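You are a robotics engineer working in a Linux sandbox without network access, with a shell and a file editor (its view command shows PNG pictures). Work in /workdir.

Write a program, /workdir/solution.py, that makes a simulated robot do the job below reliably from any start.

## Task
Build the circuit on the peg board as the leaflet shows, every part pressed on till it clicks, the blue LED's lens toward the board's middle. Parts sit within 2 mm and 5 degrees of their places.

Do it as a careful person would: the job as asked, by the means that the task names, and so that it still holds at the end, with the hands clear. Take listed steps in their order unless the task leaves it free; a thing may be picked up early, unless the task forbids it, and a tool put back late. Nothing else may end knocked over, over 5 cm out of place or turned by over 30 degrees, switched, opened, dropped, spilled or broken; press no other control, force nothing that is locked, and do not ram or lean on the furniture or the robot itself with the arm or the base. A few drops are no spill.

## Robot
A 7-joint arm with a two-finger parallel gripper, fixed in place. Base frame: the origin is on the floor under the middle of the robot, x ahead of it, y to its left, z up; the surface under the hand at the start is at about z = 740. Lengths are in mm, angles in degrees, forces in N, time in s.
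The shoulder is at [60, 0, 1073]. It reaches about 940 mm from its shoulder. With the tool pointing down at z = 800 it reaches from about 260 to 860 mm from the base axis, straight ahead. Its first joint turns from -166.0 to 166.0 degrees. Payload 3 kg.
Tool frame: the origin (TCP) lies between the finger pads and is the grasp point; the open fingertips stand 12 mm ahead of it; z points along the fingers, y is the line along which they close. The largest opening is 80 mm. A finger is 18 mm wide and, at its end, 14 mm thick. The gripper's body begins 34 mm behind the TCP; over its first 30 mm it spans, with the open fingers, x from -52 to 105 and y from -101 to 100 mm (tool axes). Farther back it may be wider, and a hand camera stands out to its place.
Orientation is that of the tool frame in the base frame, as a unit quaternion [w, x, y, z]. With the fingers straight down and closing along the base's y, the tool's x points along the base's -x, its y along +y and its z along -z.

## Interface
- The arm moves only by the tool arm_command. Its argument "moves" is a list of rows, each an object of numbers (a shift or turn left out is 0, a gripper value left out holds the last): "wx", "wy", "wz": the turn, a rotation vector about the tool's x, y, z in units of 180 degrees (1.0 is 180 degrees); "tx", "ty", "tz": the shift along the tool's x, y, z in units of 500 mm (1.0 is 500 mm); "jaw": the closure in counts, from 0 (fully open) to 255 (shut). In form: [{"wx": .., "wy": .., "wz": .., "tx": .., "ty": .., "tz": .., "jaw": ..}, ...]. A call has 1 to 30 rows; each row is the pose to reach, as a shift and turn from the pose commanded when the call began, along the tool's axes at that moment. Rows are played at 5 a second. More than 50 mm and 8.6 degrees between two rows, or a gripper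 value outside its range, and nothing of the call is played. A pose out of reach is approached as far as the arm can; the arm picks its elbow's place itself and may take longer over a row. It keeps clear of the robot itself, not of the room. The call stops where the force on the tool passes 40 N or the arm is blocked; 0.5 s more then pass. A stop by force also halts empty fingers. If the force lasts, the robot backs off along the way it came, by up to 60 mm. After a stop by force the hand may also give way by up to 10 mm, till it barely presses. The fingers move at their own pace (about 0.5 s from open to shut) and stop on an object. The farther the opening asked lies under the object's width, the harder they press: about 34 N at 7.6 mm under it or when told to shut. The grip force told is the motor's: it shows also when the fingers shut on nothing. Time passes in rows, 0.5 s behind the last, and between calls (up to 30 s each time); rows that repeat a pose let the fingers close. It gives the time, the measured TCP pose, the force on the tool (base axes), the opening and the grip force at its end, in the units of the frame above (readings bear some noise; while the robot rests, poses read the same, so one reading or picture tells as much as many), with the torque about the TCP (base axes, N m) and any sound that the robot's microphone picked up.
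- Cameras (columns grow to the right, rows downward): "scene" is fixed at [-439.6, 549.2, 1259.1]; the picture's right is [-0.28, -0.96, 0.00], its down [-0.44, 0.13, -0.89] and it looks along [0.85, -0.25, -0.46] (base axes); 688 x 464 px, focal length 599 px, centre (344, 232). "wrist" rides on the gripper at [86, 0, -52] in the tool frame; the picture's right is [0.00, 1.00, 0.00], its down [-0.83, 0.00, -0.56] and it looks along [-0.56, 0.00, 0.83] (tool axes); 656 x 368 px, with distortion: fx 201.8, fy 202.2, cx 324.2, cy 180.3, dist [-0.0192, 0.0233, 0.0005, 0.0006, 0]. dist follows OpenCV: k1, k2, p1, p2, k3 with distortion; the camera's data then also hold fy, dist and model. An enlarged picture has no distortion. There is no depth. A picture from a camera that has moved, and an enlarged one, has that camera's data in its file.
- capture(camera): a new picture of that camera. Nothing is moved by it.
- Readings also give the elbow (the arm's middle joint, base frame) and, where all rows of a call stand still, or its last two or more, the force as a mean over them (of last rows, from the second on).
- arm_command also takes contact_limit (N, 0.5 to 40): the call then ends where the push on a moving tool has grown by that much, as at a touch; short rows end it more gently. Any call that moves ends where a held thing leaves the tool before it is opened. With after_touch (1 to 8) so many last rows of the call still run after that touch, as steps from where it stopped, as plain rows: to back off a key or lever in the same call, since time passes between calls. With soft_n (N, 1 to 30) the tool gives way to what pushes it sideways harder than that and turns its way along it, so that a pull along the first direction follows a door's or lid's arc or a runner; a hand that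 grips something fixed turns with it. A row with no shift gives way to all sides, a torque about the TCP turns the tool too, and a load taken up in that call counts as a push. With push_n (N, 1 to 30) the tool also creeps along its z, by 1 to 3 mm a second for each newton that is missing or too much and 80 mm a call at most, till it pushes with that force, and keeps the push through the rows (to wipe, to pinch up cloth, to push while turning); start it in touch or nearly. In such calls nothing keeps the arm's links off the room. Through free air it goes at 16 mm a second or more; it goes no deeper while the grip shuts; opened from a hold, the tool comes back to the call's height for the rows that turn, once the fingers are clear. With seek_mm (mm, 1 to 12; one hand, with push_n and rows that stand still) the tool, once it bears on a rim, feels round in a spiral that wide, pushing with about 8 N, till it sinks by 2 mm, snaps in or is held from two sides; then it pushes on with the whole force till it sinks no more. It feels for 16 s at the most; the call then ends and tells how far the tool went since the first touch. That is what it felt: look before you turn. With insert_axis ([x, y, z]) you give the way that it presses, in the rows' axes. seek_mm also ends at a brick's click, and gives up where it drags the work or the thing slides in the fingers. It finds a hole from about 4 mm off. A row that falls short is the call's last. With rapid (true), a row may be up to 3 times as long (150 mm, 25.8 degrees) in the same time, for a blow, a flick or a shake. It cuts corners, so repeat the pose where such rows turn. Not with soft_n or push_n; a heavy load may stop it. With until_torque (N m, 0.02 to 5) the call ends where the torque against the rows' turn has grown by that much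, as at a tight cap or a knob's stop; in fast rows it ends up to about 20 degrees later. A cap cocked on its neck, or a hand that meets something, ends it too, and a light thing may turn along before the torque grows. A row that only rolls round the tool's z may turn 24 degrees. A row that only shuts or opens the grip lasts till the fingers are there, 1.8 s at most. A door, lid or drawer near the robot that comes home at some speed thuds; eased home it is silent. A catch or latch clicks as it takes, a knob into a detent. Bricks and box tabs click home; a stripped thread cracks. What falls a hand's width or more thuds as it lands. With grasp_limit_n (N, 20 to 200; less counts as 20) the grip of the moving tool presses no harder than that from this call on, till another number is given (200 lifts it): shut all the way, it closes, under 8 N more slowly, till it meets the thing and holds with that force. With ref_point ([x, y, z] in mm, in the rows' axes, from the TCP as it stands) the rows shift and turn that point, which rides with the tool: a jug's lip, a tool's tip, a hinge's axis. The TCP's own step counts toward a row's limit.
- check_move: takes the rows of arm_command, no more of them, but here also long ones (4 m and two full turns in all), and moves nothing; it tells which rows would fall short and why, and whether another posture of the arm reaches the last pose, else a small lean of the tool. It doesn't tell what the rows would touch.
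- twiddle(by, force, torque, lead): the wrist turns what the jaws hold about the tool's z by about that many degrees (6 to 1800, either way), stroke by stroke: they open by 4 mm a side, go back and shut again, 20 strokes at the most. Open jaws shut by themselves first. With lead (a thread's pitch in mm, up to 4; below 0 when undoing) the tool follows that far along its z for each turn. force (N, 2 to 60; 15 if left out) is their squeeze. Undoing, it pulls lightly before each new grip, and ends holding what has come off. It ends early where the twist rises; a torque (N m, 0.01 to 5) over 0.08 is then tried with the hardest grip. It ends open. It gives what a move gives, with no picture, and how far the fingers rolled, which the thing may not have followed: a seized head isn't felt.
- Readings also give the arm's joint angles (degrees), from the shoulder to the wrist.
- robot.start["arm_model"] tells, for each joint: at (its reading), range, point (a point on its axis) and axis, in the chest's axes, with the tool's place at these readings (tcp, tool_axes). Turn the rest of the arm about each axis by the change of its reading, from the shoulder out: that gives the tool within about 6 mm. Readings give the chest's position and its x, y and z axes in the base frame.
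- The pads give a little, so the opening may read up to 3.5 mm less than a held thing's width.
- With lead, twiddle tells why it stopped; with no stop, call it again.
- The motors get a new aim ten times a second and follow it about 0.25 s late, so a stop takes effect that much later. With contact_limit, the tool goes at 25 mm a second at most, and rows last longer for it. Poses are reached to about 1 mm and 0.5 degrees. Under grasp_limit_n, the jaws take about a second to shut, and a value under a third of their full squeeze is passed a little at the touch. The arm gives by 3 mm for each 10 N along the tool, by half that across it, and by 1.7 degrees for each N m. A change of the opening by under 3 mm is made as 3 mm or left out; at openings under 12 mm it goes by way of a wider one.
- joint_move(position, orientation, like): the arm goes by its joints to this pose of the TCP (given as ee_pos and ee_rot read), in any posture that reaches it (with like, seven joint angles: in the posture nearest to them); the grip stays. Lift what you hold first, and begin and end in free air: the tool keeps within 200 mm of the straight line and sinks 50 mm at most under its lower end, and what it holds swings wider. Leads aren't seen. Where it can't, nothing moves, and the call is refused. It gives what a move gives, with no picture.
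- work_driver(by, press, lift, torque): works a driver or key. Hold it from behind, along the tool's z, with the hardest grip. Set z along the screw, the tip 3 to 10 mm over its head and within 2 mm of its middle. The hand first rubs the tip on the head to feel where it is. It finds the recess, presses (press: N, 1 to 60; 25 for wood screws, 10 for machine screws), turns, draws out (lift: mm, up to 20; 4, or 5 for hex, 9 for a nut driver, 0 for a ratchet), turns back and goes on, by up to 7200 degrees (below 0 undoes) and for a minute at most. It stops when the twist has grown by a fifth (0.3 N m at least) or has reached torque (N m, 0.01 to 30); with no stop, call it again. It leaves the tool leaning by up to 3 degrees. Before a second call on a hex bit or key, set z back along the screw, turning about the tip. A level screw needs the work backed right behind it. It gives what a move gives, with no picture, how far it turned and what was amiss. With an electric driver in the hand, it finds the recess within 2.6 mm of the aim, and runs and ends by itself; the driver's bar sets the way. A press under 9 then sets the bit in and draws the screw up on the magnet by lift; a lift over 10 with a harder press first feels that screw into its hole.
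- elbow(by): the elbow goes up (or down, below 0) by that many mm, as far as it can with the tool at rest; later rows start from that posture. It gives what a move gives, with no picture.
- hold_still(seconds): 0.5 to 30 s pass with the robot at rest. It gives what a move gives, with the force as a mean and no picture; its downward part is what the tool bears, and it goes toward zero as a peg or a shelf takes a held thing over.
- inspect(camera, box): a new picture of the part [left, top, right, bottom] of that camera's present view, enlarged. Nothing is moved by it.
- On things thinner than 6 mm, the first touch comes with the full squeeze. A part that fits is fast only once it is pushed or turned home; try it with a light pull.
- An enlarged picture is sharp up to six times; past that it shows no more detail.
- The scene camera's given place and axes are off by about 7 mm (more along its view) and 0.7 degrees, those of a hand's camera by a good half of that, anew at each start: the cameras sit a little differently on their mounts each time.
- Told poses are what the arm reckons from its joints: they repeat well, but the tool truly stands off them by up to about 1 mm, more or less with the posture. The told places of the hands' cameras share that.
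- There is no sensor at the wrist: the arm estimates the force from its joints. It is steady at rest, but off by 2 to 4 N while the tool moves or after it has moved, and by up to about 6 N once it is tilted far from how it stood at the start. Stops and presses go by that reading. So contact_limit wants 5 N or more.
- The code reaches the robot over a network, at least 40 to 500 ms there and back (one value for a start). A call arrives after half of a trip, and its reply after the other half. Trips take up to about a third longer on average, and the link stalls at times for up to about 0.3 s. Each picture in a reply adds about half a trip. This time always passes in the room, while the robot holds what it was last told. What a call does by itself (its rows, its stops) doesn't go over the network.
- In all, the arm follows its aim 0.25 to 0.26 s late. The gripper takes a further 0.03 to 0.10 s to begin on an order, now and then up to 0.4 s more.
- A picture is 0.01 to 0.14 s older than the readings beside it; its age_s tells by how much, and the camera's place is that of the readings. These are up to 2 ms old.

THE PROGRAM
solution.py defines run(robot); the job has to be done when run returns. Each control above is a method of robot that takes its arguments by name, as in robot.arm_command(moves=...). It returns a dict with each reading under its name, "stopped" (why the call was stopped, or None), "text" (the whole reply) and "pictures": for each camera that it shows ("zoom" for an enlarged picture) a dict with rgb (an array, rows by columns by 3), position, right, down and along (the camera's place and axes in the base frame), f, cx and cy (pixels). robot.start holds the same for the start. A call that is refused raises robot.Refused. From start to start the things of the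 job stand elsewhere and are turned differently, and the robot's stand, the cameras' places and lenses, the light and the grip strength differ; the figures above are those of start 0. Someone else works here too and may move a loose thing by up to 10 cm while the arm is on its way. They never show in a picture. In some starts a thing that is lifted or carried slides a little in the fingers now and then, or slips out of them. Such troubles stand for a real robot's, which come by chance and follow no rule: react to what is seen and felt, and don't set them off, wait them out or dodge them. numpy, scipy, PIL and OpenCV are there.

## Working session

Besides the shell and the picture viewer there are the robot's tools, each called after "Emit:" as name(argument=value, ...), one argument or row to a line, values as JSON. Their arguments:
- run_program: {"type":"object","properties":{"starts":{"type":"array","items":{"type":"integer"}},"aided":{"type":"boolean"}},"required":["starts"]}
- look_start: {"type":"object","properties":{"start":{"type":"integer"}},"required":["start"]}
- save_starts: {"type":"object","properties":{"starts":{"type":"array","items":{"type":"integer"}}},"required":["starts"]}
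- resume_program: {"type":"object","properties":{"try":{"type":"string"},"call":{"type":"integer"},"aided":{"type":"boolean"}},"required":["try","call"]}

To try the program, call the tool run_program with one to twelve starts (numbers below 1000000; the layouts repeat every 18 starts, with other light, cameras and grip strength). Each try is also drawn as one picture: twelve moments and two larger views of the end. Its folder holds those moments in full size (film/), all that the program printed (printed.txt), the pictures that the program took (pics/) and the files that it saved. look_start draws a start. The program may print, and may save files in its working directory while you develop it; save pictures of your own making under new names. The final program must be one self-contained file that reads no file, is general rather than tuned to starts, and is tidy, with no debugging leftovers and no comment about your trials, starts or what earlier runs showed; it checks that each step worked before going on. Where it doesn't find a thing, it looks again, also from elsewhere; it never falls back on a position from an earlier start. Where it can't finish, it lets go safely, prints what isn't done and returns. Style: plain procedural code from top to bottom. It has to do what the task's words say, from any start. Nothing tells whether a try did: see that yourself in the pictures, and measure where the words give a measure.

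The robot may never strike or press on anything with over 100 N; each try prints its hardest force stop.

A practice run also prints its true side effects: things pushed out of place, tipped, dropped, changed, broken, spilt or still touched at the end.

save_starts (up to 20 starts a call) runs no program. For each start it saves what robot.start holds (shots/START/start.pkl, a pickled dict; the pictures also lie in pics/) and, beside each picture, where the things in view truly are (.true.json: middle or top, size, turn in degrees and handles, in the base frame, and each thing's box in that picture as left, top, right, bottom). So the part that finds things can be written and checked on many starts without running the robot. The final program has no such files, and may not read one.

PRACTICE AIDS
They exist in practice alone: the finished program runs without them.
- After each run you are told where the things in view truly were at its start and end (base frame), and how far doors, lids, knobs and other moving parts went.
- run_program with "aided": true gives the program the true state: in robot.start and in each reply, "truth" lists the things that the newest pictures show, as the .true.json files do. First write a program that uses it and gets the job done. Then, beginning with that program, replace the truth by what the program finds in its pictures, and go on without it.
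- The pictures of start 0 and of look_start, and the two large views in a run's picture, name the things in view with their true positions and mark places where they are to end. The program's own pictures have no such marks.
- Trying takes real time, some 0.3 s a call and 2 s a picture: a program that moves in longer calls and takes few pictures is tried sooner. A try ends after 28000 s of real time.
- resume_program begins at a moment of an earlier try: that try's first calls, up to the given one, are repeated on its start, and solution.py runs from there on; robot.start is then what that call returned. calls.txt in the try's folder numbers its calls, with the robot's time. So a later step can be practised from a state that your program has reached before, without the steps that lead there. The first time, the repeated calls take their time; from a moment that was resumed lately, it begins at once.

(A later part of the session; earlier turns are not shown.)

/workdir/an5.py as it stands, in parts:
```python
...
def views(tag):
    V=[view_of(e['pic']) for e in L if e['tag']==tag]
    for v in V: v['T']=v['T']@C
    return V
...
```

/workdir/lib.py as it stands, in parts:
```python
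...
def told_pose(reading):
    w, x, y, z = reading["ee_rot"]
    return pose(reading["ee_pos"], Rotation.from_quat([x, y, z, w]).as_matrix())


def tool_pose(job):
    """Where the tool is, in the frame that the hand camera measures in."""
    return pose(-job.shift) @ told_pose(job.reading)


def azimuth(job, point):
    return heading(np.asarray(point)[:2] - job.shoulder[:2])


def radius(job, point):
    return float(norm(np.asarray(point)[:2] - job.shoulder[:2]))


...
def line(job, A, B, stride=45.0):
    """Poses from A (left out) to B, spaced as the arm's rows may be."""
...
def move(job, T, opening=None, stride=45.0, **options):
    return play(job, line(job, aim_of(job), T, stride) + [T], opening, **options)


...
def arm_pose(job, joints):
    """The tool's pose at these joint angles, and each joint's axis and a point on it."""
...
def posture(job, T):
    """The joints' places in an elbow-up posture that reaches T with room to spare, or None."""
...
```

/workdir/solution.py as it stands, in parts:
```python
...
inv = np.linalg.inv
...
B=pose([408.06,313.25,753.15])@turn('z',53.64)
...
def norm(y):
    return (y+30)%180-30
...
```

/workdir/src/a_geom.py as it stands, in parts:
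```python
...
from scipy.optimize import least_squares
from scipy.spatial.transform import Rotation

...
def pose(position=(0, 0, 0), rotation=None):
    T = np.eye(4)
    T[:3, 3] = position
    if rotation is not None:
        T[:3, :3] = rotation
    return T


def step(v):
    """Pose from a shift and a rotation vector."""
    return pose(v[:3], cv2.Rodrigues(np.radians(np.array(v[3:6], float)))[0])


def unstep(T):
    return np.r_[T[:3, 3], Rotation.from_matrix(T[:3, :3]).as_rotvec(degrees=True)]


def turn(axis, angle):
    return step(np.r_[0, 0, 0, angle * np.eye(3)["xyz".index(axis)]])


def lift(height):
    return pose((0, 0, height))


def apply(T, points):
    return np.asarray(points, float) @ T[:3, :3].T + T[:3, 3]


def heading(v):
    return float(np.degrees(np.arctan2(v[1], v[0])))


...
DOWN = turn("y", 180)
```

View /workdir/view/a.png

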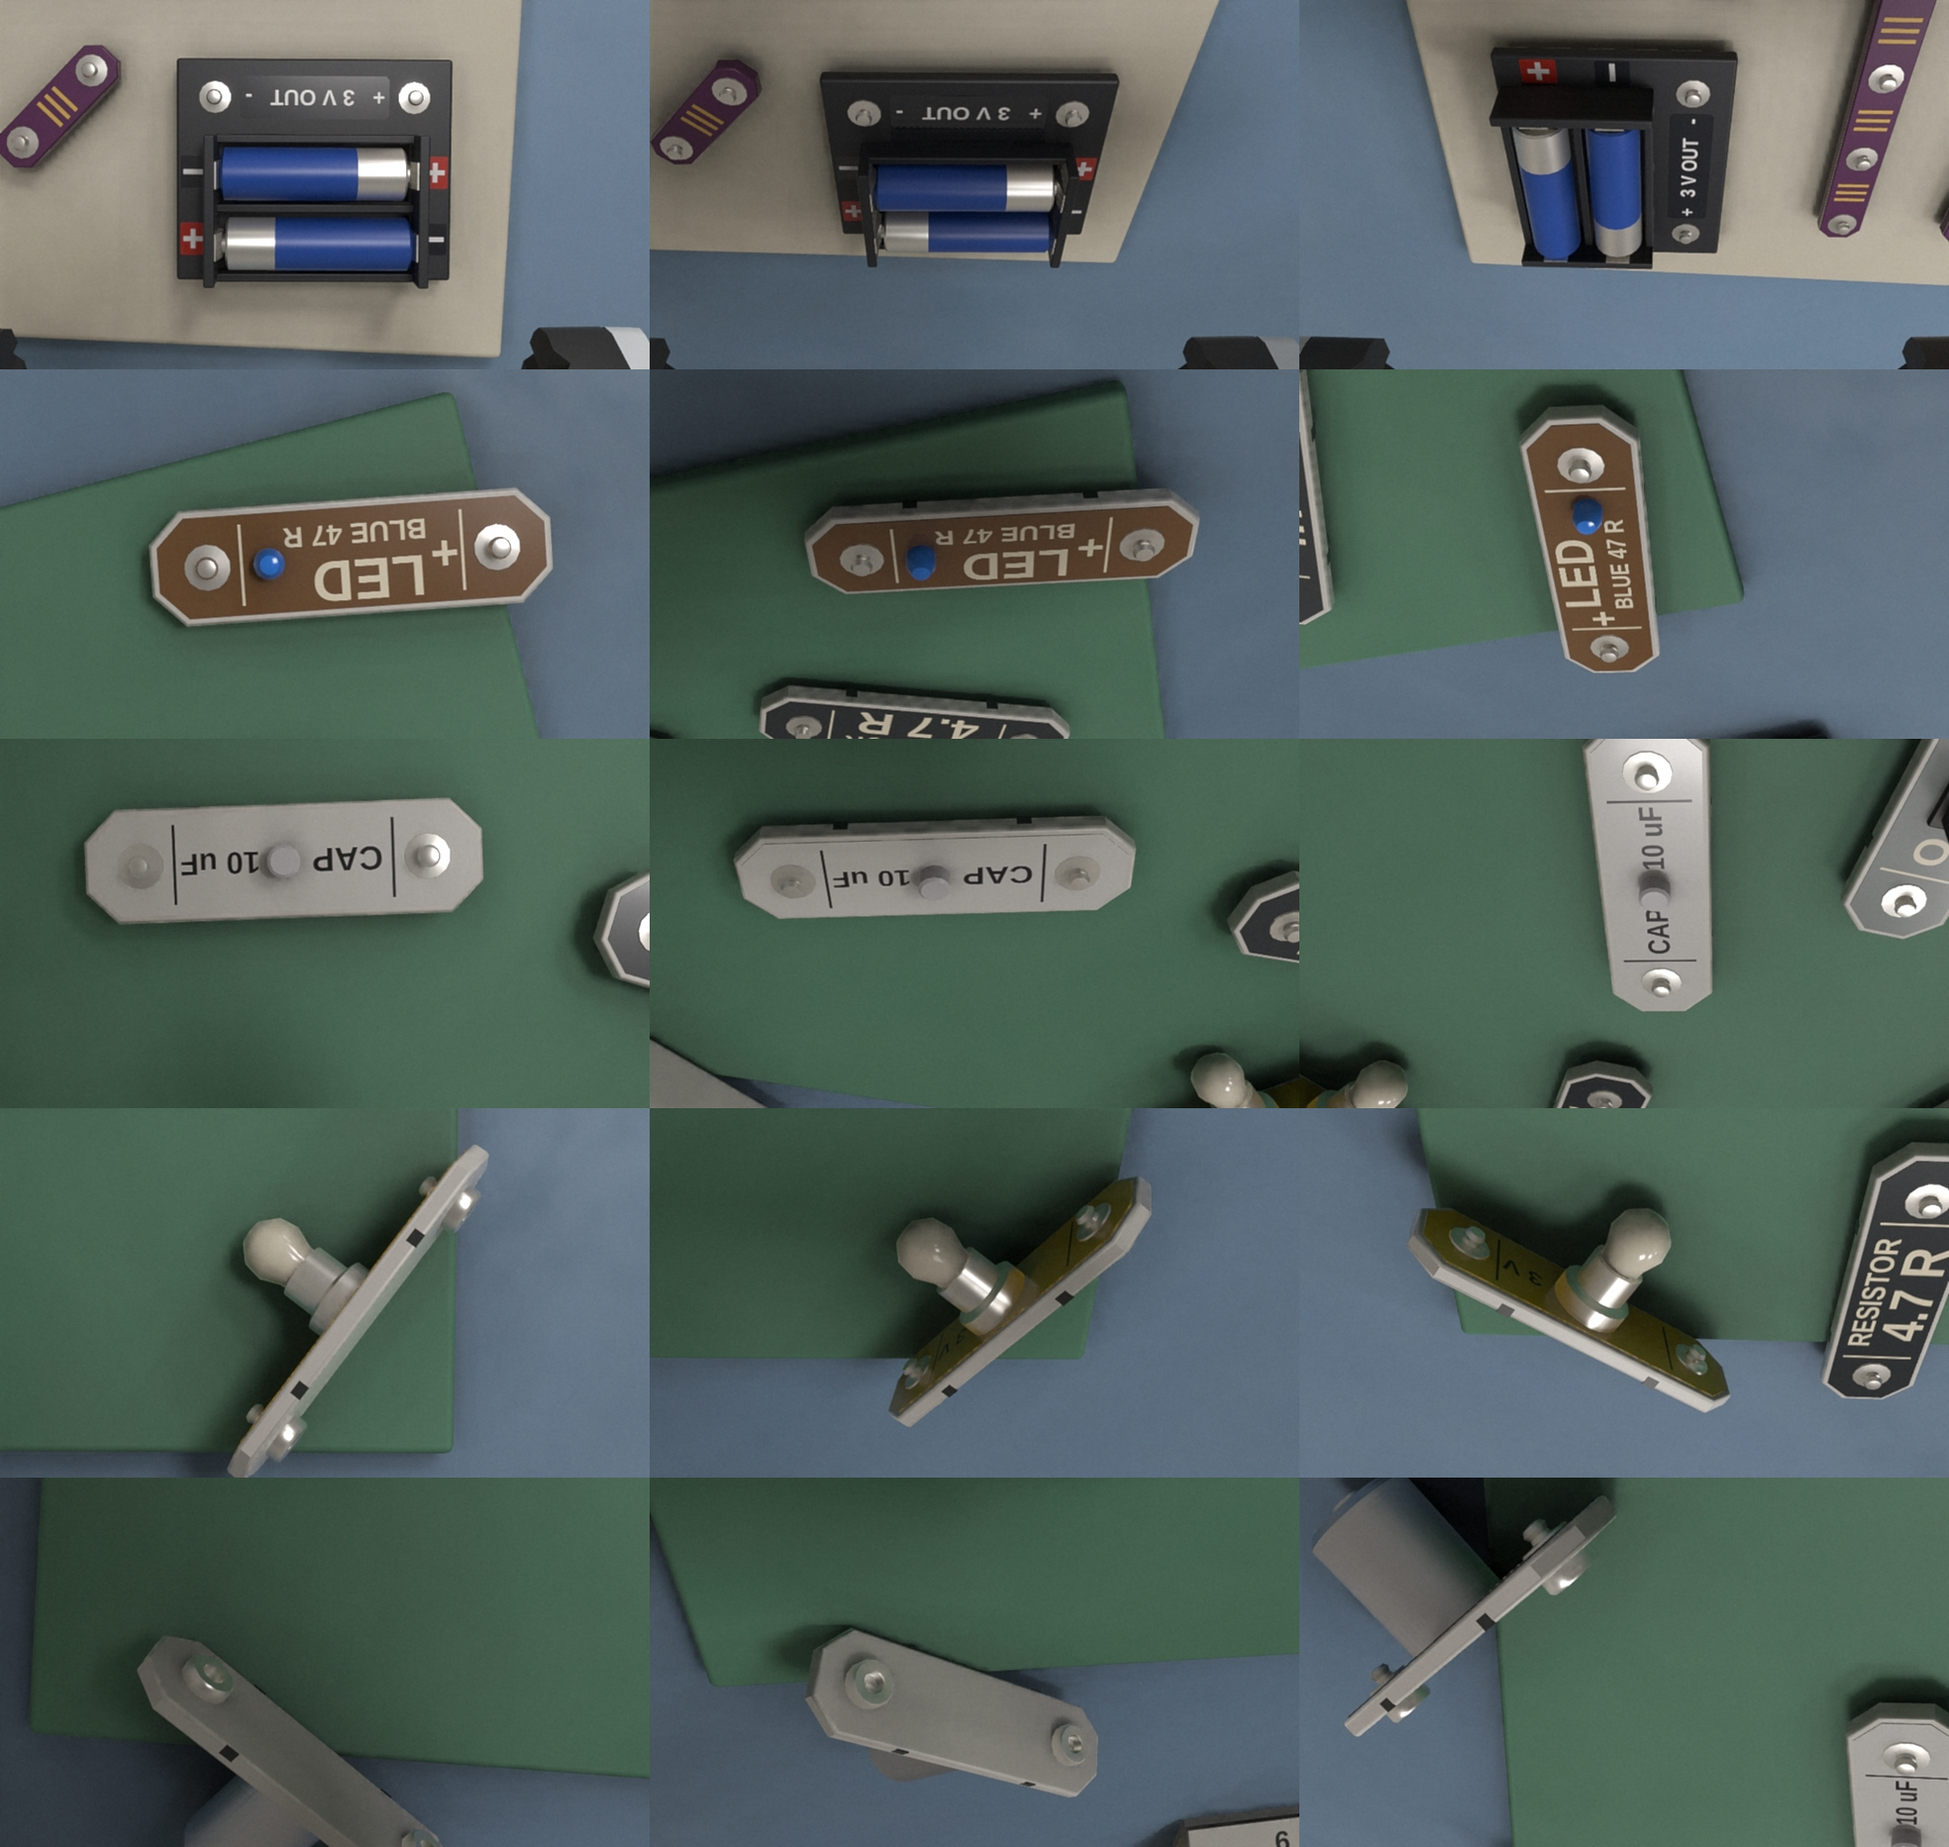

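View /workdir/view/b.png

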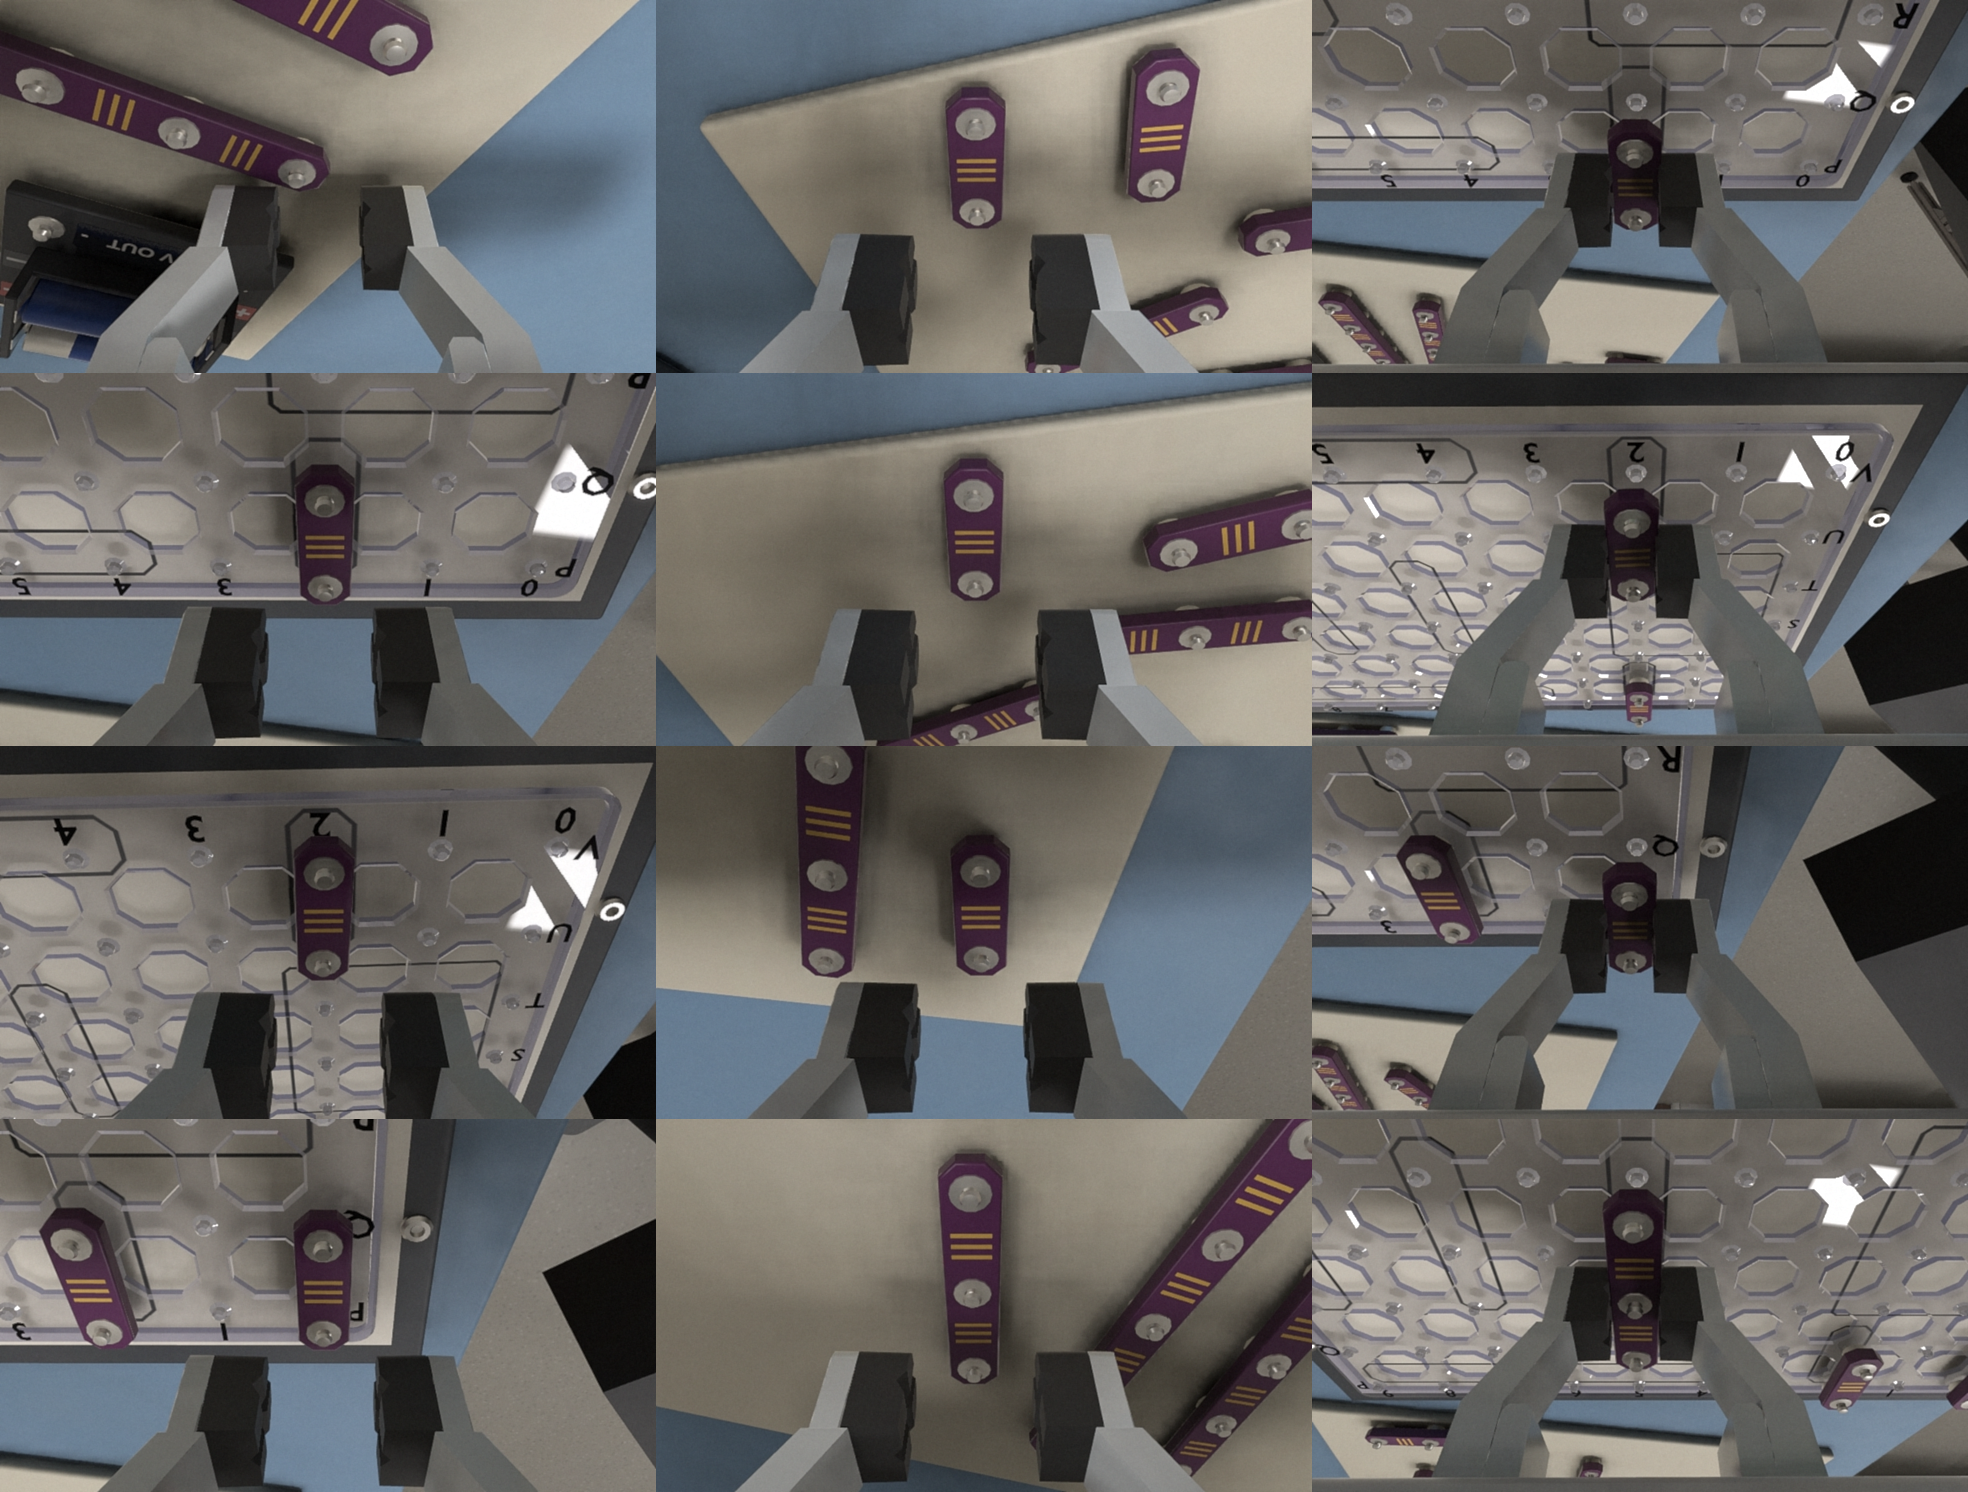

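```bash
cd /workdir && python3 - <<'E'
import re
s=open('src/a_geom.py').read()
s=s.replace("from scipy.spatial.transform","from scipy.spatial import ConvexHull\nfrom scipy.spatial.transform")
s=s.replace('''def heading(v):''','''def unit(v):
    return v / (norm(v, axis=-1, keepdims=True) + 1e-9)


def heading(v):''')
open('src/a_geom.py','w').write(s)
E
cat > src/b_shapes.py <<'E'


# ---------------------------------------------------------------- shapes
# A solid is convex. An edge sample lies between two faces and shows where just one of them faces
# the camera; its tint weighs the picture's channels so that the inner side reads higher.

EDGE = np.dtype([("at", float, 3), ("along", float, 3), ("out", float, 3), ("faces", float, (2, 3)),
                 ("tint", float, 4), ("width", float)])
LIGHT, RED, GREEN, THING = np.array([(1 / 3, 1 / 3, 1 / 3, 0), (1, 0, 0, 0), (0, 1, 0, 0), (0, 0, 0, 1)])


def rectangle(hx, hy, x=0.0, y=0.0):
    return np.array([(hx, -hy), (hx, hy), (-hx, hy), (-hx, -hy)]) + np.array((x, y), float)


def octagon(hx, hy, cut, x=0.0, y=0.0):
    half = np.array([(hx, cut - hy), (hx, hy - cut), (hx - cut, hy), (cut - hx, hy)])
    return np.vstack([half, -half]) + np.array((x, y), float)


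def circle(r, x=0.0, y=0.0, sides=16):
    angles = np.arange(sides) * 2 * np.pi / sides
    return np.stack([x + r * np.cos(angles), y + r * np.sin(angles)], 1)


def prism(outline, *heights):
    return np.vstack([np.c_[outline, np.full(len(outline), z)] for z in heights])


def solid(*corners):
    hull = ConvexHull(np.vstack(corners))
    return SimpleNamespace(corners=hull.points, planes=np.unique(hull.equations.round(4), axis=0))


def placed(T, solids):
    return [SimpleNamespace(corners=apply(T, s.corners), planes=s.planes @ inv(T)) for s in solids]


def spaced(a, b, gap):
    count = max(1, round(norm(b - a) / gap))
    return a + np.outer((np.arange(count) + 0.5) / count, b - a)


def marks(outline, z, tint, width=0.0, gap=2.0):
    """Samples along a printed outline (anticlockwise) or stroke; width makes it a drawn line."""
    corners = prism(np.asarray(outline, float), z)
    pairs = zip(corners, np.roll(corners, -1, 0)) if len(corners) > 2 else [corners]
    return np.array([(at, unit(b - a), np.cross(unit(b - a), (0, 0, 1)), ((0, 0, 1), (0, 0, -1)), tint, width)
                     for a, b in pairs for at in spaced(a, b, gap)], EDGE)


def contours(solids, gap=3.0):
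    """Samples along all edges of the solids, for matching their outline against the background."""
    rows = []
    for hull in (ConvexHull(s.corners) for s in solids):
        for i, j in ((i, j) for i, row in enumerate(hull.neighbors) for j in row if i < j):
            faces = hull.equations[[i, j], :3]
            if faces[0] @ faces[1] < 0.999:
                a, b = hull.points[np.intersect1d(hull.simplices[i], hull.simplices[j])]
                rows += [(at, unit(b - a), unit(faces.sum(0)), faces, THING, 0) for at in spaced(a, b, gap)]
    return np.array(rows, EDGE)


def crossings(solids, points, eye):
    """Whether the solids lie before, and behind, each point as seen from the eye."""
    planes = np.vstack([s.planes for s in solids])
    firsts = np.cumsum([0] + [len(s.planes) for s in solids[:-1]])
    outside = points @ planes[:, :3].T + planes[:, 3] + 0.1
    rate = (eye - points) @ planes[:, :3].T + 1e-9
    enter = np.maximum.reduceat(np.where(rate < 0, -outside / rate, -np.inf), firsts, 1)
    leave = np.minimum.reduceat(np.where(rate > 0, -outside / rate, np.inf), firsts, 1)
    return ((enter < leave) & (leave > 0) & (enter < 1)).any(1), ((enter < leave) & (enter < 0)).any(1)


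def clearance(solids, points):
    """The least distance of the points from the solids; below zero inside one."""
    least = np.inf
    for s in solids:
        near = ((points > s.corners.min(0) - 30) & (points < s.corners.max(0) + 30)).all(1)
        if near.any():
            least = min(least, (points[near] @ s.planes[:, :3].T + s.planes[:, 3]).max(1).min())
    return least


# ---------------------------------------------------------------- the hand

MOUNT = pose((86.2, 0, -52.4)) @ turn("y", -34.2) @ turn("z", 90)
FINGER = [solid(prism(rectangle(9, 7.5, 0, 7.5), 12, -7)),
          solid(prism(rectangle(9, 3.5, 0, 11.5), -6), prism(rectangle(10.5, 6.3, 0, 20.3), -23)),
          solid(prism(rectangle(10.5, 7.8, 0, 18.8), -22, -35))]
PALM = solid(prism(rectangle(22, 101), -34, -107))
STRAIGHTEST_ELBOW = 36.0


def hand_solids(opening):
    finger = pose((0, opening / 2, 0))
    return placed(finger, FINGER) + placed(turn("z", 180) @ finger, FINGER) + [PALM]
E
cat > src/d_pics.py <<'E'


# ---------------------------------------------------------------- pictures


def view_of(picture):
    """A picture with its camera; a fourth channel is kept for telling things from background."""
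    axes = np.stack([picture["right"], picture["down"], picture["along"]], 1)
    told = pose(picture["position"], Rotation.from_matrix(axes).as_matrix())
    image = np.dstack([picture["rgb"], np.zeros(picture["rgb"].shape[:2])]).astype(np.float32)
    return SimpleNamespace(told=told, pose=told, f=picture["f"], image=image, hand=[],
                           centre=np.array([picture["cx"], picture["cy"]]) - 0.5,
                           clear=np.ones(image.shape[:2], np.float32))


def pixels(view, points, T=np.eye(4)):
    """Where points, given in the frame T, appear in the view."""
    q = apply(inv(view.pose) @ T, points)
    return view.centre + view.f * q[..., :2] / np.maximum(q[..., 2:], 1.0)


def sample(image, at, border=cv2.BORDER_REPLICATE):
    at = np.clip(at, -9999, 9999).astype(np.float32)
    return cv2.remap(image, at[..., 0], at[..., 1], cv2.INTER_LINEAR, borderMode=border)


def covered(view, solids, grow=0):
    """The pixels that these solids cover."""
    mask = np.zeros(view.clear.shape, np.uint8)
    for s in solids:
        if apply(inv(view.pose), s.corners)[:, 2].min() > 1:
            corners = np.round(4 * pixels(view, s.corners)).astype(np.int32)
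            cv2.fillConvexPoly(mask, cv2.convexHull(corners), 1, shift=2)
    return cv2.dilate(mask, np.ones((2 * grow + 1,) * 2, np.uint8)) > 0


def look(job, points, zoom=6.0):
    """An enlarged hand-camera picture that just holds the given points."""
    lens = job.robot.start["pictures"]["wrist"]
    size = np.array(lens["rgb"].shape[1::-1])
    q = apply(inv(tool_pose(job) @ MOUNT @ job.correction), points)
    at = (lens["cx"], lens["cy"]) + lens["f"] * q[:, :2] / np.maximum(q[:, 2:], 20.0)
    low, high = np.clip(at.min(0), 0, size), np.clip(at.max(0), 0, size)
    half = size / 2 * np.clip(((high - low) / size).max(), 1 / zoom, 1)
    middle = np.clip((low + high) / 2, half, size - half)
    box = [int(round(x)) for x in (*(middle - half), *(middle + half))]
    view = view_of(job.robot.inspect(camera="wrist", box=box)["pictures"]["zoom"])
    view.pose = view.told @ job.correction
    view.tool = view.told @ inv(MOUNT)
    view.opening = job.reading["opening"]
    view.clear[covered(view, placed(view.tool, hand_solids(view.opening)[:-1]), round(view.f / 110))] = 0
    job.shift = np.array(job.reading["ee_pos"]) - view.tool[:3, 3]
    return view


def camera_at(job, target, distance, twist, slant):
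    """The tool pose that sets the camera so far from the target, its sight so far off the vertical."""
    facing = turn("z", azimuth(job, target) + twist)
    eye = np.asarray(target) + apply(facing @ turn("y", -slant), (0, 0, distance))
    tool = facing @ turn("y", np.clip(15 - slant, -15, 20)) @ DOWN
    return pose(eye - apply(tool, MOUNT[:3, 3])) @ tool


def top_view(view, frame, half, scale):
    """The view laid out on the plane of a frame (columns along x, rows along y), and where it is valid."""
    x, y = np.meshgrid(*(np.arange(int(2 * n * scale)) / scale - n for n in half))
    ground = np.stack([x, y, np.zeros_like(x)], -1)
    at = pixels(view, ground, frame)
    ahead = apply(inv(view.pose) @ frame, ground)[..., 2] > 30
    return sample(view.image, at), ahead & (sample(view.clear, at, cv2.BORDER_CONSTANT) > 0.99)


def stencil(polygon, angle, scale):
    """A polygon, turned by angle, drawn as an averaging kernel."""
    half = int(np.ceil(norm(polygon, axis=1).max() * scale)) + 1
    kernel = np.zeros((2 * half + 1,) * 2, np.uint8)
    corners = half + scale * polygon @ turn("z", angle)[:2, :2].T
    cv2.fillConvexPoly(kernel, np.round(16 * corners).astype(np.int32), 255, cv2.LINE_AA, 4)
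    return kernel.astype(np.float32) / kernel.sum()


def peak(score, frame, half, scale, angle):
    """The best value of a map over a top view, and the pose that it stands for."""
    row, column = np.unravel_index(np.argmax(score), score.shape)
    return score[row, column], frame @ pose((column / scale - half[0], row / scale - half[1], 0)) @ turn("z", angle)


# ---------------------------------------------------------------- fitting a model to pictures


def sightings(view, model, T, reach):
    """Seeks the model's visible edges within reach of where the pose T puts them.

    Gives the model points that were found, the normal (camera axes) of the plane of sight that
    each should lie in, their pixels per mm, and how many were sought.
    """
    seen_from = inv(T) @ view.pose
    edges, eye = model.edges, seen_from[:3, 3]
    facing = np.einsum("nij,nj->ni", edges["faces"], eye - edges["at"])
    edges = edges[(facing.prod(1) < 0) & ((edges["tint"][:, 3] > 0) | (facing[:, 0] > 0))]
    at = pixels(view, edges["at"], T)
    if len(edges):
        before, behind = crossings(model.solids, edges["at"], eye)
        clear = sample(view.clear, at[None], cv2.BORDER_CONSTANT)[0] > 0.99
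        keep = clear & ~before & ~(behind & (edges["tint"][:, 3] > 0))
        edges, at = edges[keep], at[keep]
    if not len(edges):
        return np.zeros((0, 3)), np.zeros((0, 3)), np.zeros(0), 0
    along = unit(pixels(view, edges["at"] + 0.1 * edges["along"], T) - at)
    normal = along[:, ::-1] * (1, -1)
    spread = (normal * (pixels(view, edges["at"] + 0.1 * edges["out"], T) - at)).sum(1) * 10
    normal *= np.where(spread < 0, -1, 1)[:, None]
    scale = view.f / np.maximum(apply(inv(seen_from), edges["at"])[:, 2], 1)
    span = np.maximum(reach * scale, 1.5)
    ramp = np.linspace(-1, 1, 2 * int(np.clip(1.5 * np.median(span), 4, 30)) + 1)
    drawn = edges["width"][:, None] > 0
    apart = np.maximum(np.where(drawn[:, 0], 1.6, 1.0), np.maximum(edges["width"] * np.abs(spread) * 0.9, span / 20))

    def profile(side):
        where = at[:, None] + (np.outer(span, ramp) + side * apart[:, None])[..., None] * normal[:, None]
        colours = sum(sample(view.image, where + k * along[:, None]) for k in (-0.8, 0.8)) / 2
        return np.einsum("nkc,nc->nk", colours, edges["tint"])

    inner, middle, outer = profile(-1), profile(0), profile(1)
    response = np.where(drawn, middle - (inner + outer) / 2, inner - outer)
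    strength = (response - drawn * np.abs(inner - outer) / 4) / (np.abs(middle).mean(1, keepdims=True) + 20)
    crest = (response >= np.roll(response, 1, 1)) & (response >= np.roll(response, -1, 1)) & (np.abs(ramp) < 1)
    merit = crest * (strength > 0.06) * np.minimum(strength, 0.3 + 0.2 * strength) * (1 - 0.4 * ramp ** 2)
    rows, best = np.arange(len(edges)), np.clip(np.argmax(merit, 1), 1, len(ramp) - 2)
    left, top, right = (response[rows, best + k] for k in (-1, 0, 1))
    between = np.clip(0.5 * (left - right) / np.minimum(left - 2 * top + right, -1e-6), -0.5, 0.5)
    hit = at + (span * (ramp[best] + between * (ramp[1] - ramp[0])))[:, None] * normal
    planes = np.c_[normal, -(normal * (hit - view.centre)).sum(1) / view.f]
    found = merit[rows, best] > 0
    return edges["at"][found], planes[found], scale[found], len(edges)


def fit(views, model, T, reaches, stiffness=(0.1,) * 6):
    """Refines a pose, held to its start by the stiffness. Gives it and the share of edges that agree."""
    start, spring, share = T, np.diag(np.square(stiffness)), 0.0
    for reach in reaches:
        found = [sightings(view, model, T, reach) for view in views]
        points, scale = np.vstack([f[0] for f in found]), np.concatenate([f[2] for f in found])
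        if len(points) < 8:
            return T, 0.0
        planes = np.vstack([np.c_[f[1], np.zeros(len(f[1]))] @ inv(view.pose) for f, view in zip(found, views)])
        for softness in (0.6, 0.3, 0.2):
            local = planes @ T
            miss = scale * ((local[:, :3] * points).sum(1) + local[:, 3])
            J = scale[:, None] * np.c_[local[:, :3], np.radians(np.cross(points, local[:, :3]))]
            weighted = J.T / (1 + (miss / np.maximum(0.4, softness * reach * scale)) ** 2)
            T = T @ step(-np.linalg.solve(weighted @ J + spring, weighted @ miss + spring @ unstep(inv(start) @ T)))
        share = (np.abs(miss) < np.maximum(0.7, 0.4 * scale)).sum() / sum(f[3] for f in found)
    return T, share
E
cat > src/e_board.py <<'E'


# ---------------------------------------------------------------- the board
# Its frame lies in the middle of the printed sheet, x toward column 9 and y toward row P.

SHEET = 12.9  # the printed sheet over the table
BATTERY_OUTLINE = rectangle(32.4, 40.05, -90.47)


def peg(name):
    return np.array([28 * (int(name[1]) - 4.5), 28 * (3 - "PQRSTUV".index(name[0])), 0.0])


def board_model():
    edges = [marks(rectangle(145, 103), 0.1, LIGHT, gap=4), marks(BATTERY_OUTLINE, 0, -LIGHT, 0.7, 3)]
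    for a, b in (("P2", "Q2"), ("U2", "V2"), ("P4", "P9"), ("V4", "V9"), ("R5", "T5"), ("R7", "T7"), ("R9", "T9")):
        half = np.abs(peg(a) - peg(b))[:2] / 2
        outline = octagon(*(half + np.where(half > 0, 8.54, 8.0)), 4.11, *(peg(a) + peg(b))[:2] / 2)
        edges.append(marks(outline, 0, -LIGHT, 0.7, 3))
    return SimpleNamespace(edges=np.concatenate(edges), solids=[solid(prism(rectangle(155, 113), -0.3, -SHEET))])


BOARD = board_model()


def spot_board(view, frame, half, scale):
    """A rough pose of the board in one view: a light sheet with a dark rim on all four sides."""
    image, valid = top_view(view, frame, half, scale)
    shade = np.log(image @ LIGHT.astype(np.float32) + 10)
    darkest = cv2.erode(shade, np.ones((3, 3)))
    peaks = []
    for angle in range(0, 180, 4):
        sides = []
        for hx, hy, x, y in ((0, 85, 145, 0), (0, 85, -145, 0), (125, 0, 0, 103), (125, 0, 0, -103)):
            def strip(picture, out, width):
                centre = np.array((x, y)) * (1 + out / norm((x, y)))
                return cv2.filter2D(picture, -1, stencil(rectangle(hx or width, hy or width, *centre), angle, scale))
            sides.append(strip(shade, -14, 8) - strip(darkest, 5, 3))
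        seen = cv2.filter2D(valid.astype(np.float32), -1, stencil(rectangle(150, 108), angle, scale))
        peaks.append(peak((np.min(sides, 0) + np.mean(sides, 0)) * (seen > 0.8), frame, half, scale, angle))
    return max(peaks, key=lambda p: p[0])[1]


def find_board(job):
    """Sets the board's pose from the hand camera, looking where the scene camera suggests and then around."""
    table = lift(740 + SHEET)
    hint = spot_board(view_of(job.robot.start["pictures"]["scene"]), pose((300, 0, 0)) @ table, (700, 950), 0.25)
    around = [apply(table @ turn("z", angle), (580, 0, 0)) for angle in (0, 40, -40, 80, -80)]
    for target in [hint[:3, 3]] + around:
        if not 330 < radius(job, target) < 850 or not move(job, camera_at(job, target, 380, 0, 20)):
            continue
        view = look(job, prism(circle(270, *target[:2]), target[2]))
        rough = spot_board(view, pose(target), (380, 380), 0.4)
        move(job, camera_at(job, rough[:3, 3], 300, 0, 15))
        view = look(job, apply(rough, prism(rectangle(175, 135), 0)))
        fits = [fit([view], BOARD, rough @ turn("z", flip), (14, 10, 6, 3, 2, 1, 1)) for flip in (0, 180)]
        job.board, share = max(fits, key=lambda f: f[1])
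        if share > 0.6:
            return [view]
    return []


def calibrate(job, views):
    """Finds the camera's true place on the hand, and the board's, from several sides."""
    for x, distance, twist, slant in ((0, 170, 0, 45), (0, 170, 80, 10), (0, 170, 150, 5), (0, 170, -70, 25), (0, 150, 0, -5)):
        tool = camera_at(job, job.board[:3, 3], distance, twist, slant)
        if posture(job, tool) is not None and move(job, tool):
            views.append(look(job, apply(job.board, prism(rectangle(150, 108), 0))))
    poses = [fit([view], BOARD, job.board, (10, 6, 3, 1.5, 0.8)) for view in views]
    found = [(view, sightings(view, BOARD, T, 0.8)) for view, (T, share) in zip(views, poses) if share > 0.5]

    def misses(x):
        rows = [x[6:] * (0.5, 0.5, 0.5, 2, 2, 2)]
        for view, (points, planes, scale, _) in found:
            rows.append(scale * (planes * apply(inv(view.told @ step(x[6:])) @ job.board @ step(x[:6]), points)).sum(1))
        return np.concatenate(rows)

    x = least_squares(misses, least_squares(misses, np.zeros(12)).x, loss="cauchy", f_scale=0.7).x
    job.board, job.correction = job.board @ step(x[:6]), step(x[6:])
    job.table = job.board[2, 3] - SHEET
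    return len(found) >= 3
E
cat > dev.py <<'E'


import pickle as _pickle, time as _time
np.set_printoptions(precision=2, suppress=True, linewidth=200)
def pack(v):
    d = dict(vars(v)); d['image'] = cv2.imencode('.png', v.image[..., :3].astype(np.uint8))[1]; d['clear'] = np.packbits(v.clear > .5)
    return {k: d[k] for k in ('told', 'pose', 'f', 'image', 'centre', 'clear', 'tool', 'opening') if k in d}
def unpack(d):
    v = SimpleNamespace(**d); rgb = cv2.imdecode(v.image, 1); h, w = rgb.shape[:2]
    v.image = np.dstack([rgb, np.zeros((h, w))]).astype(np.float32); v.clear = np.unpackbits(v.clear)[:h*w].reshape(h, w).astype(np.float32); return v
def dump(name, obj): _pickle.dump(obj, open(name + '.pkl', 'wb'))
def bgr(v): return v.image[..., 2::-1].clip(0, 255).astype(np.uint8).copy()
def overlay(v, model, T, im=None, col=(0, 255, 0), up=1):
    im = cv2.resize(bgr(v), None, fx=up, fy=up, interpolation=cv2.INTER_CUBIC) if im is None else im
    e = model.edges; eye = (inv(T) @ v.pose)[:3, 3]
    f = np.einsum("nij,nj->ni", e["faces"], eye - e["at"]); e = e[f.prod(1) < 0]
    e = e[~crossings(model.solids, e['at'], eye)[0]]
    for p in pixels(v, e['at'], T):
        if np.abs(p).max() < 3000: cv2.circle(im, tuple(int(round(16*((x+.5)*up-.5))) for x in p), 12, col, -1, cv2.LINE_AA, 4)
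    return im
E
cat > src/y_job.py <<'E'


def new_job(robot):
    start = robot.start
    model = {key: np.array(value) for key, value in start["arm_model"].items()}
    chest = np.array(start["chest position"])
    return SimpleNamespace(robot=robot, reading=start, aim=told_pose(start), shift=np.zeros(3), heard="",
                           correction=np.eye(4), arm_model=model, chest=chest, shoulder=chest + (60, 0, 0))
E
cat > mk.sh <<'E'
#!/bin/bash
cd /workdir
cat src/[a-y]*.py dev.py > lib.py
[ -n "$1" ] && cat lib.py $1 > solution.py
true
E
chmod +x mk.sh; ./mk.sh
cat > t1.py <<'E'
from lib import *
import pickle, json, time
for s in range(18):
    d=pickle.load(open(f'shots/{s}/start.pkl','rb'))
    t=json.load(open(f'shots/{s}/pics/000_scene.true.json'))['things'][0]
    t0=time.time(); B=spot_board(view_of(d['pictures']['scene']),pose((300,0,752.7)),(700,950),.25)
    print(s,B[:2,3]-t['centre'][:2],round((heading(B[:,0])-t['yaw']+90)%180-90),round(time.time()-t0,1),end=' | ')
job=new_job(SimpleNamespace(start=d))
print(arm_pose(job,d['joint angles'])[0],d['ee_pos'])
for pitch in (0,10,20,30,40,50):
    t0=time.time()
    ok=[r for r in range(200,1000,10) if posture(job,pose((60+r,0,760))@turn('y',-pitch)@DOWN) is not None]
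    print(pitch,ok[0],ok[-1],len(ok),(time.time()-t0)/80)
print([y for y in range(-135,225,5) if posture(job,pose((600,0,760))@turn('z',y)@DOWN) is None])
for tg in ((408,313,753),(501,446,753),(540,75,753)):
  for a in ((380,0,20),(300,0,15),(170, 0, 45), (170, 80, 10), (170, 150, 5), (170, -70, 25), (150, 0, -5)):
    T=camera_at(job,tg,*a); print(a,T[:3,3],T[:3,2],posture(job,T) is not None, apply(inv(T@MOUNT),tg))
E
python3 t1.py
```

```text
0 [-44.  13.] -2 2.5 | 1 [ 8. -1.] 2 2.5 | 2 [-4.  1.] -1 2.5 | 3 [7. 6.] 1 2.5 | 4 [15.  2.] 0 2.4 | 5 [ 10. -13.] 1 2.4 | 6 [ 7. -2.] 1 2.3 | 7 [-13.  -8.] 2 2.3 | 8 [-18. -14.] 2 2.3 | 9 [-22.   8.] 0 2.4 | 10 [ 8. -6.] -2 2.3 | 11 [10. -1.] 2 2.3 | 12 [-11. -17.] -3 2.3 | 13 [-26.  10.] 1 2.3 | 14 [-59.  11.] 1 2.3 | 15 [-39.   4.] 0 2.3 | 16 [  0. -19.] 2 2.3 | 17 [ 35. -11.] 2 2.3 | [[  -1.     -0.      0.    510.89]
 [  -0.      1.     -0.    188.49]
 [  -0.     -0.     -1.   1036.27]
 [   0.      0.      0.      1.  ]] [510.8, 188.4, 1035.8]
0 270 790 53 0.002474719285964966
10 330 820 50 0.0024307280778884887
20 390 850 47 0.0030190318822860716
30 530 870 35 0.003774726390838623
40 650 880 24 0.004695957899093628
50 750 880 14 0.005357277393341064
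[-135]
(380, 0, 20) [ 378.61  286.57 1065.4 ] [ 0.06  0.06 -1.  ] True [   0.   -124.97  358.86]
(300, 0, 15) [414.36 318.72 990.38] [ 0.  0. -1.] True [  0.   -98.66 283.31]
(170, 0, 45) [390.61 297.36 844.9 ] [ 0.19  0.17 -0.97] True [ -0.   -12.45 169.54]
(170, 80, 10) [380.58 356.93 860.7 ] [ 0.05 -0.07 -1.  ] True [  0.   -55.91 160.54]
(170, 150, 5) [348.35 300.35 855.78] [ 0.17  0.04 -0.98] True [  0.   -55.91 160.54]
(170, -70, 25) [427.55 302.59 870.44] [ 0.15 -0.08 -0.98] True [  0.   -55.91 160.54]
(150, 0, -5) [464.62 363.93 823.71] [-0.25 -0.23 -0.94] True [ -0.   -49.33 141.66]
(380, 0, 20) [ 473.21  417.89 1065.4 ] [ 0.06  0.06 -1.  ] True [   0.   -124.97  358.86]
(300, 0, 15) [507.01 452.08 990.38] [ 0.  0. -1.] True [  0.   -98.66 283.31]
(170, 0, 45) [484.56 429.37 844.9 ] [ 0.18  0.18 -0.97] True [  0.   -12.45 169.54]
(170, 80, 10) [471.06 488.25 860.7 ] [ 0.05 -0.07 -1.  ] True [  0.   -55.91 160.54]
(170, 150, 5) [442.19 429.89 855.78] [ 0.17  0.05 -0.98] True [ -0.   -55.91 160.54]
(170, -70, 25) [521.12 436.75 870.44] [ 0.16 -0.07 -0.98] True [  0.   -55.91 160.54]
(150, 0, -5) [554.54 500.15 823.71] [-0.24 -0.24 -0.94] True [  0.   -49.33 141.66]
(380, 0, 20) [ 500.95   68.89 1065.4 ] [ 0.09  0.01 -1.  ] True [   0.   -124.97  358.86]
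(300, 0, 15) [548.45  76.32 990.38] [ 0.  0. -1.] True [  0.   -98.66 283.31]
(170, 0, 45) [516.9   71.39 844.9 ] [ 0.26  0.04 -0.97] True [  0.   -12.45 169.54]
(170, 80, 10) [541.   126.78 860.7 ] [-0.   -0.09 -1.  ] True [  0.   -55.91 160.54]
(170, 150, 5) [483.12  96.96 855.78] [ 0.16 -0.06 -0.98] True [  0.   -55.91 160.54]
(170, -70, 25) [550.7   55.61 870.44] [ 0.08 -0.15 -0.98] True [  0.   -55.91 160.54]
(150, 0, -5) [615.24  86.77 823.71] [-0.34 -0.05 -0.94] True [  0.   -49.33 141.66]
```

```bash
cd /workdir && cat > exp2.py <<'E'


def run(robot):
    t0 = _time.time()
    job = new_job(robot)
    views = find_board(job)
    if not views: print('no board'); return
    ok = calibrate(job, views)
    res = [fit([v], BOARD, job.board, (1, .6)) for v in [SimpleNamespace(**{**vars(v), 'pose': v.told @ job.correction}) for v in views]]
    print(ok, unstep(job.board), unstep(job.correction), 'spread', np.array([unstep(inv(job.board) @ T) for T, s in res]).std(0), [round(s, 2) for T, s in res])
    wide = []
    B = job.board[:3, 3]
    for side, dist, slant in ((0, 430, 10), (-250, 380, 10), (250, 380, 10)):
        tg = B + apply(turn('z', azimuth(job, B)), (0, side, 0))
        if not move(job, camera_at(job, tg, dist, 0, slant)): print('fail', side)
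        wide.append(look(job, prism(circle(900, *tg[:2]), tg[2]), 1))
    dump('wide', dict(board=job.board, correction=job.correction, cal=[pack(v) for v in views], wide=[pack(v) for v in wide]))
    print('wall', round(_time.time() - t0), 'sim', job.reading['time'], _time.strftime('%X'))
E
./mk.sh exp2.py
```

```text
(no output)
```

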